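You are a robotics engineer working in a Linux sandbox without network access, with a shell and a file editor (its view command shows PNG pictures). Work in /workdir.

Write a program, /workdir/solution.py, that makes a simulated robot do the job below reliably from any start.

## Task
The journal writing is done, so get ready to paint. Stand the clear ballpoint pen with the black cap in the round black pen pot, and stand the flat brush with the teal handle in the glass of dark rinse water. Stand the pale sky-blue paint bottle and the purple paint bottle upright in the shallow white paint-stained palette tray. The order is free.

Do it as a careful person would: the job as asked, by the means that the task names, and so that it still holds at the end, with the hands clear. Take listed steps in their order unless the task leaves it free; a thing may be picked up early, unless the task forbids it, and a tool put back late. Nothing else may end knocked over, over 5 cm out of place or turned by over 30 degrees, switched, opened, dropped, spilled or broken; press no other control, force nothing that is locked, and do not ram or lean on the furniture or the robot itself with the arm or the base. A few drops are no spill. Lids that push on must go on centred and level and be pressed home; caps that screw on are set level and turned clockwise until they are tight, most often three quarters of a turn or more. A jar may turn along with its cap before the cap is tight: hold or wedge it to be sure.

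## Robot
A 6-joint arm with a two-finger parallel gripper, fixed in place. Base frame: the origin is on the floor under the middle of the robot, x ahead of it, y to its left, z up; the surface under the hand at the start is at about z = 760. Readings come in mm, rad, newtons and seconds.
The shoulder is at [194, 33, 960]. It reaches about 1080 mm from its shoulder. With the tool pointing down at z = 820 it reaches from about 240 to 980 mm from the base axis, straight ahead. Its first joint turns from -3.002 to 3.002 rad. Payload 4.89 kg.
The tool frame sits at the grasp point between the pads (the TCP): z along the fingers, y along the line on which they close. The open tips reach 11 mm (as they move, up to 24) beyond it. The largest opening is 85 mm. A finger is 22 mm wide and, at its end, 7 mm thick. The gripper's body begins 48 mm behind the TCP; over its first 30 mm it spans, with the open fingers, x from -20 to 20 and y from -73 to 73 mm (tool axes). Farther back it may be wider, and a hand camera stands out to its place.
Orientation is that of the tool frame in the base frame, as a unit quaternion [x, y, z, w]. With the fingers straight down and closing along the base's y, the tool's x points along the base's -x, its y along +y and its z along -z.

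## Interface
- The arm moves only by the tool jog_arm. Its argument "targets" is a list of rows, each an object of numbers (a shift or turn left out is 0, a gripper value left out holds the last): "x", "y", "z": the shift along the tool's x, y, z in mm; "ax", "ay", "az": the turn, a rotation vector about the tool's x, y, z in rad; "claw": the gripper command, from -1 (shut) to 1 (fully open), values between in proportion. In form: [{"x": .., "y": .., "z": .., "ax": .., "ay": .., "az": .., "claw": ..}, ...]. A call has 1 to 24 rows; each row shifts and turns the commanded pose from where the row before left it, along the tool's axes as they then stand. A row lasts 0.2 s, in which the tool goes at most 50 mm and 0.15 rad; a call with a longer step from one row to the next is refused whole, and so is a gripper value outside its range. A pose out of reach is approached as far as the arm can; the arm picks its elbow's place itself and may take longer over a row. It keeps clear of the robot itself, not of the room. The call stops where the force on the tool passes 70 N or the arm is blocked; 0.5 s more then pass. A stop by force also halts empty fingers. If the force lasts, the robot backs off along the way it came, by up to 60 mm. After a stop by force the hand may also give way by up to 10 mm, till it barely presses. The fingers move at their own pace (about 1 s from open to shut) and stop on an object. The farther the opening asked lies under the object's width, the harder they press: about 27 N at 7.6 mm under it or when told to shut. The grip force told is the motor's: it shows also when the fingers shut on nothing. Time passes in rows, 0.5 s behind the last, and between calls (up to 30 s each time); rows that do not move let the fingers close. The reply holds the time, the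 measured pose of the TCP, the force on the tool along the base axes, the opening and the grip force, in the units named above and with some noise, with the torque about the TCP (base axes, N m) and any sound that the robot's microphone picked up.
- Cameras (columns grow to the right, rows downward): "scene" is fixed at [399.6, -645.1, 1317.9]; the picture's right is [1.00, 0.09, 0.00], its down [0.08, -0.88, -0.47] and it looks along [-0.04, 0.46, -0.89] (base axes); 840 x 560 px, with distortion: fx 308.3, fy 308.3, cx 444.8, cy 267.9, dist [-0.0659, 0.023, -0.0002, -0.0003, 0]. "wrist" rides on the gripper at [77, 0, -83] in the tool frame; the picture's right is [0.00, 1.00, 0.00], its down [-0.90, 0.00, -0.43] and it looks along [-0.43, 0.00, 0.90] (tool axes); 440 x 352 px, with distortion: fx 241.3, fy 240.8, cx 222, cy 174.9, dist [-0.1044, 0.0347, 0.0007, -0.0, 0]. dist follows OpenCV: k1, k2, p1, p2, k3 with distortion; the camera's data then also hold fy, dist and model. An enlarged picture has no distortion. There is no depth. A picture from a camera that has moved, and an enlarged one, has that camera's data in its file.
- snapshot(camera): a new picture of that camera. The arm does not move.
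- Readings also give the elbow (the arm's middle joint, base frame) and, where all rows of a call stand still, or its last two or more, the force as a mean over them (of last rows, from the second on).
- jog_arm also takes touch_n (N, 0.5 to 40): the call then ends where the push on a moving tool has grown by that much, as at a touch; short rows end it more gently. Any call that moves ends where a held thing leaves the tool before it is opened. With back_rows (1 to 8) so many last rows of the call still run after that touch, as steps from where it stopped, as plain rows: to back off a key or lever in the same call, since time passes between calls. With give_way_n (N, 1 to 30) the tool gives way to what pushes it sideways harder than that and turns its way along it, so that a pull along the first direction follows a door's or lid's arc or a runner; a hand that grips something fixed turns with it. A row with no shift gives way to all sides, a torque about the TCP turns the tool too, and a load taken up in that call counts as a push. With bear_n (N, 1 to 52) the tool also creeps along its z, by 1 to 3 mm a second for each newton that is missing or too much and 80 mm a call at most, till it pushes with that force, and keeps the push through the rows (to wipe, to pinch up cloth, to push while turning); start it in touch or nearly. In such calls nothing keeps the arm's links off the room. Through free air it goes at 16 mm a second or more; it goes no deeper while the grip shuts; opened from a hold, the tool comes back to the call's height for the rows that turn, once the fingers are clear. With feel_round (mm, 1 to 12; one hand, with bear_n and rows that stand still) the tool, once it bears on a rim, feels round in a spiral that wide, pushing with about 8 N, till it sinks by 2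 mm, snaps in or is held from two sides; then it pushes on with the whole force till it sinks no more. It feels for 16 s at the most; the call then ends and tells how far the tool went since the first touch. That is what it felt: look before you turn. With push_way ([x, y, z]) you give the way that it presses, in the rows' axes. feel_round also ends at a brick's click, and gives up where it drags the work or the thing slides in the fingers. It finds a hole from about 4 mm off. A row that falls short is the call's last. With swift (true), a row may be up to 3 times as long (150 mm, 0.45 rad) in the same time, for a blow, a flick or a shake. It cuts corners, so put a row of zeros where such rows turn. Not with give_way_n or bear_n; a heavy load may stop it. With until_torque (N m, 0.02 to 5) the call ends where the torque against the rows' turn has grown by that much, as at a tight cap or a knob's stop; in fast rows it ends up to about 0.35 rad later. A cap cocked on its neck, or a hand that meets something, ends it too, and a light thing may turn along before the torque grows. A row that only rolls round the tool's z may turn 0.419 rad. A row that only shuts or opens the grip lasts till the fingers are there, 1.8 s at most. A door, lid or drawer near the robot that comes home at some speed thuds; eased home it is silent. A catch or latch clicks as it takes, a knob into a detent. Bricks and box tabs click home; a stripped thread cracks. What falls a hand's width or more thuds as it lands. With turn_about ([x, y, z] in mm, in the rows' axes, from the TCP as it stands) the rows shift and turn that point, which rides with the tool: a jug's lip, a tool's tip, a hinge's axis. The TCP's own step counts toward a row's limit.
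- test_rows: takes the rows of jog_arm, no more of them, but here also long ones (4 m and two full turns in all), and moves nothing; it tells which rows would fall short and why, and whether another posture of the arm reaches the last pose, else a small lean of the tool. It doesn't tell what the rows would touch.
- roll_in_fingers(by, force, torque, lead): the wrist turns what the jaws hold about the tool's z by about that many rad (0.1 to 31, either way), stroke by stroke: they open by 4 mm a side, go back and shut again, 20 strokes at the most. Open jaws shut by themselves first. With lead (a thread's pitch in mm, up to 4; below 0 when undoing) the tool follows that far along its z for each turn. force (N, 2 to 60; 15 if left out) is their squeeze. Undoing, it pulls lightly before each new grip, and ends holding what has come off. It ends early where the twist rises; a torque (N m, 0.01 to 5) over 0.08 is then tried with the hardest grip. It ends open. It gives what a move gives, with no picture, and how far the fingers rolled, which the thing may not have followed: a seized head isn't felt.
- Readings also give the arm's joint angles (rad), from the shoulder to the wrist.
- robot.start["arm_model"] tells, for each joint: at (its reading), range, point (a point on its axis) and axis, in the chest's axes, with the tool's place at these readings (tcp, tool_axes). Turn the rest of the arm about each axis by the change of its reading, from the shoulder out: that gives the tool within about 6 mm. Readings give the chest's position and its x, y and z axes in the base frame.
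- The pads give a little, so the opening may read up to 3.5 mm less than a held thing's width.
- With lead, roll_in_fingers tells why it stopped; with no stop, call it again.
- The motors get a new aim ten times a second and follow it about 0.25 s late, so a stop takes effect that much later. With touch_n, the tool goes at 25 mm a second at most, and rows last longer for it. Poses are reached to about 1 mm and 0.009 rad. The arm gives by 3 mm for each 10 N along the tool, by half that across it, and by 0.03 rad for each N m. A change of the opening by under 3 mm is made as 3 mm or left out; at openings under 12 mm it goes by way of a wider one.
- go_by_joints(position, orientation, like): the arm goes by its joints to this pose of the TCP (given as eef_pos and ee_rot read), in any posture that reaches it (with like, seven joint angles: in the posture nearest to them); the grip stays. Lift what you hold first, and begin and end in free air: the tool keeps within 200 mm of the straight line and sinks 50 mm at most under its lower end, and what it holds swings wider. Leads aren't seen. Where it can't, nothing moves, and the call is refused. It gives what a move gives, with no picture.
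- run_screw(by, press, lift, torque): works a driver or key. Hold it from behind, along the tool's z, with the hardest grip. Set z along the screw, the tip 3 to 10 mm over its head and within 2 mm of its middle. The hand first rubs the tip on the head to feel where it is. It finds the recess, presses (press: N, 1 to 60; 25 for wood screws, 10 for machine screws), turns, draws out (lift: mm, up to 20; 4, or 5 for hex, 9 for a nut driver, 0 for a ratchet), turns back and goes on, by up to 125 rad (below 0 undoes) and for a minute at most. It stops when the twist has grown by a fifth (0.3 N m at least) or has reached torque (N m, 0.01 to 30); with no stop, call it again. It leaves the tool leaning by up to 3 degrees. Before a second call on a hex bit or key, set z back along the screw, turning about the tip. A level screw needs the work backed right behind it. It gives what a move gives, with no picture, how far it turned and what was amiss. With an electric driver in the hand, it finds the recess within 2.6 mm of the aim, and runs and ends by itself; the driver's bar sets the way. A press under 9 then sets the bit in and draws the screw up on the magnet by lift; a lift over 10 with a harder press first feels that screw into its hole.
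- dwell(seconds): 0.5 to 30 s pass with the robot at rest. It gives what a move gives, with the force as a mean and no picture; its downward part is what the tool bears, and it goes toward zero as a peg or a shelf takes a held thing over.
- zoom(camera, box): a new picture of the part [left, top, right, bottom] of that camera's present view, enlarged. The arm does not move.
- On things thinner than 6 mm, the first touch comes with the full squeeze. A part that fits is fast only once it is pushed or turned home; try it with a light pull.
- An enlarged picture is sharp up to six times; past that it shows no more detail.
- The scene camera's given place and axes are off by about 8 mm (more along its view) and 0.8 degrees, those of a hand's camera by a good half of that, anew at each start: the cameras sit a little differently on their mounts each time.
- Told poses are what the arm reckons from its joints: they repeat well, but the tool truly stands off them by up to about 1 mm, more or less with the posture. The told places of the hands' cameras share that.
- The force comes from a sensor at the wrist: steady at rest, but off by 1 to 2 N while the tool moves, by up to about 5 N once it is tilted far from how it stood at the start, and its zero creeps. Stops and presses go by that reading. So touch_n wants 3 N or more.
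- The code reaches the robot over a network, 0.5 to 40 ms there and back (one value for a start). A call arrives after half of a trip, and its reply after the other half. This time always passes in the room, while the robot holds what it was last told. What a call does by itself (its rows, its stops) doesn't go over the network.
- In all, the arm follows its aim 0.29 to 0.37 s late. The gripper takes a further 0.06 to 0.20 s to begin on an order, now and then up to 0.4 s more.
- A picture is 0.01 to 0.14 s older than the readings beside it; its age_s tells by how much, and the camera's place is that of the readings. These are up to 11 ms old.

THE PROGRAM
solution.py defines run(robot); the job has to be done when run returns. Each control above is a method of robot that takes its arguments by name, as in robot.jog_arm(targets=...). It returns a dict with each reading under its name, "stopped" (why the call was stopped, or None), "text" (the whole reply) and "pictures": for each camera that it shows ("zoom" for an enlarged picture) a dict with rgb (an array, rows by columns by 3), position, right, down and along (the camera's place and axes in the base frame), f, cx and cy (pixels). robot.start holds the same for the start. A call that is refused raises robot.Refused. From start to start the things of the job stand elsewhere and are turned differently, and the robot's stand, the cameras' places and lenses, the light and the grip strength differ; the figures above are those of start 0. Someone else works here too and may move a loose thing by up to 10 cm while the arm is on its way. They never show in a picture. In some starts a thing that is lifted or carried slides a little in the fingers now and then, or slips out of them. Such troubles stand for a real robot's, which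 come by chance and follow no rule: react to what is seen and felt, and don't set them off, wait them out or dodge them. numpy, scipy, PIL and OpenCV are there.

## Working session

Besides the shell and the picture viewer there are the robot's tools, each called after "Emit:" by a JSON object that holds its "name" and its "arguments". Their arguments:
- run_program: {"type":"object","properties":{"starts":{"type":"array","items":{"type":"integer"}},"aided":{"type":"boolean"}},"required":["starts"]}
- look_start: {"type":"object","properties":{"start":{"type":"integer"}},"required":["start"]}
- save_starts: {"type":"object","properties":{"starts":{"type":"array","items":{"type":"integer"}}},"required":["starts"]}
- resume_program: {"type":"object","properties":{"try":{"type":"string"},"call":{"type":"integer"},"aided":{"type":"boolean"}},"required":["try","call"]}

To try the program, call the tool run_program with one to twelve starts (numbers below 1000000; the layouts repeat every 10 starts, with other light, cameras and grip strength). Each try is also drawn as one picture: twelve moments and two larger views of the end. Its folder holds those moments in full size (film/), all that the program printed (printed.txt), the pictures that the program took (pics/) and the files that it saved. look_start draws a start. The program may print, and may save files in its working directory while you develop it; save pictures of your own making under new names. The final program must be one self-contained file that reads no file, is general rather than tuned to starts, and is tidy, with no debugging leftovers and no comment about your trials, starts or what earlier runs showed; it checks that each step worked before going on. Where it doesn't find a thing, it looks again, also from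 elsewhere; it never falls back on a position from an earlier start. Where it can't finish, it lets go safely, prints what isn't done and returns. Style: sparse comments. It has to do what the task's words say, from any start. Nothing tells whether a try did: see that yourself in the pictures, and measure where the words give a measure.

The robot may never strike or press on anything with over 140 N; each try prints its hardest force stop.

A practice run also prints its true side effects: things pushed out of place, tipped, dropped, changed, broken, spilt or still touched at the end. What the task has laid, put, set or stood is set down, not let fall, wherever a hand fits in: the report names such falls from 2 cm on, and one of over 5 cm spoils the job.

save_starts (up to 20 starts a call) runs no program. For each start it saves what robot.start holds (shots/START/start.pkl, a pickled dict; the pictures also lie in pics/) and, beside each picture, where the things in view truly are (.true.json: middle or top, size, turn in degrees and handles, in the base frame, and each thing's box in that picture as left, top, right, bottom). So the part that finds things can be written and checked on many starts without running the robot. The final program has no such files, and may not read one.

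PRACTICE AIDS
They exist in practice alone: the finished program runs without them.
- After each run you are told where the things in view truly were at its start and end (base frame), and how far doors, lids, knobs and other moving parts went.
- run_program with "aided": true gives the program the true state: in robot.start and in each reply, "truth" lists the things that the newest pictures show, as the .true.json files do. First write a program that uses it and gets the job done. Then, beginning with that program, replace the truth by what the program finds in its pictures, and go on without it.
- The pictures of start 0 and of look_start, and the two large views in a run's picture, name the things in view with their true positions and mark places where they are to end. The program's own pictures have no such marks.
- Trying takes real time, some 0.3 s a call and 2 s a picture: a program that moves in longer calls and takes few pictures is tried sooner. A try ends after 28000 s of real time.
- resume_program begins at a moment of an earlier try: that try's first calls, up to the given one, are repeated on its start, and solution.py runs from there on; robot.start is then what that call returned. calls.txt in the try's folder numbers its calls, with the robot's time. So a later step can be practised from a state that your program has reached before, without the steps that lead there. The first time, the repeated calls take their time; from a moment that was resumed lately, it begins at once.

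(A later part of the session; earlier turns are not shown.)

View /tmp/s1.png

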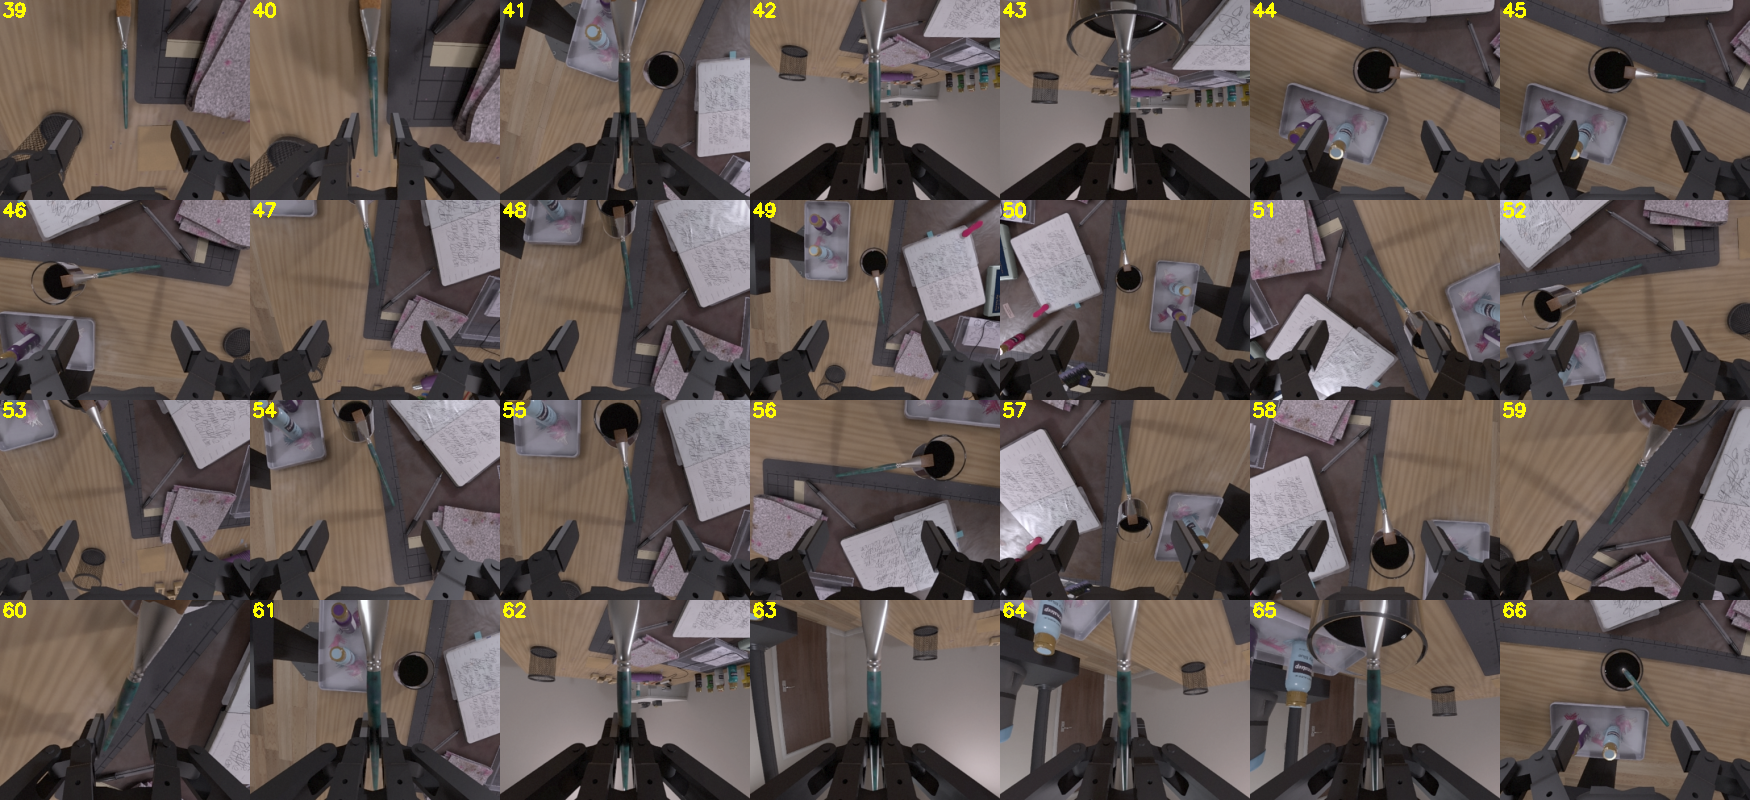

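View /tmp/s2.png

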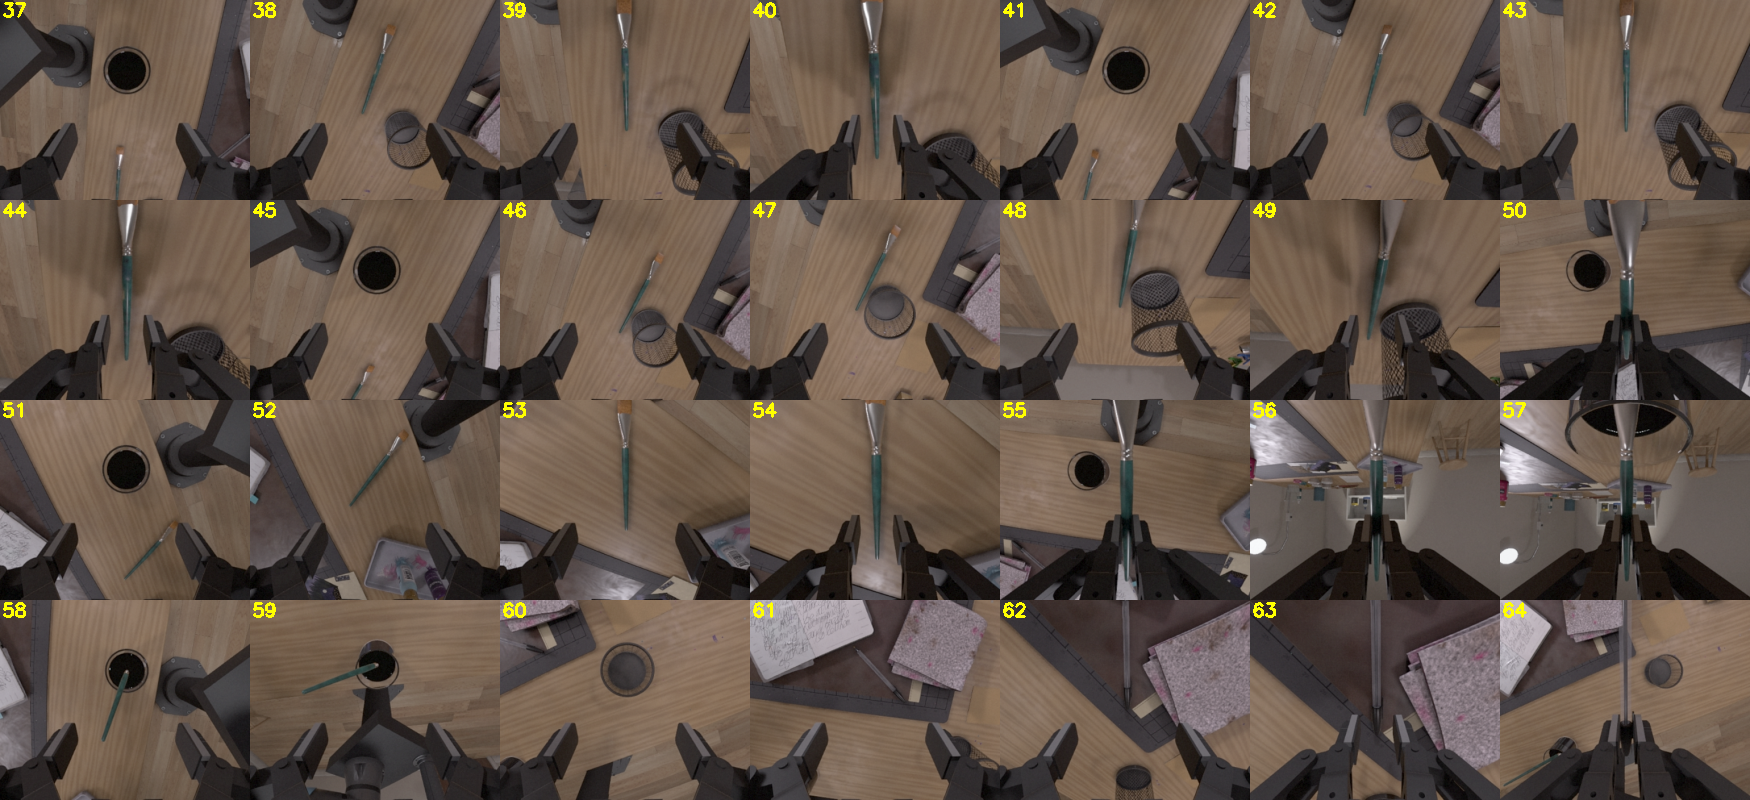

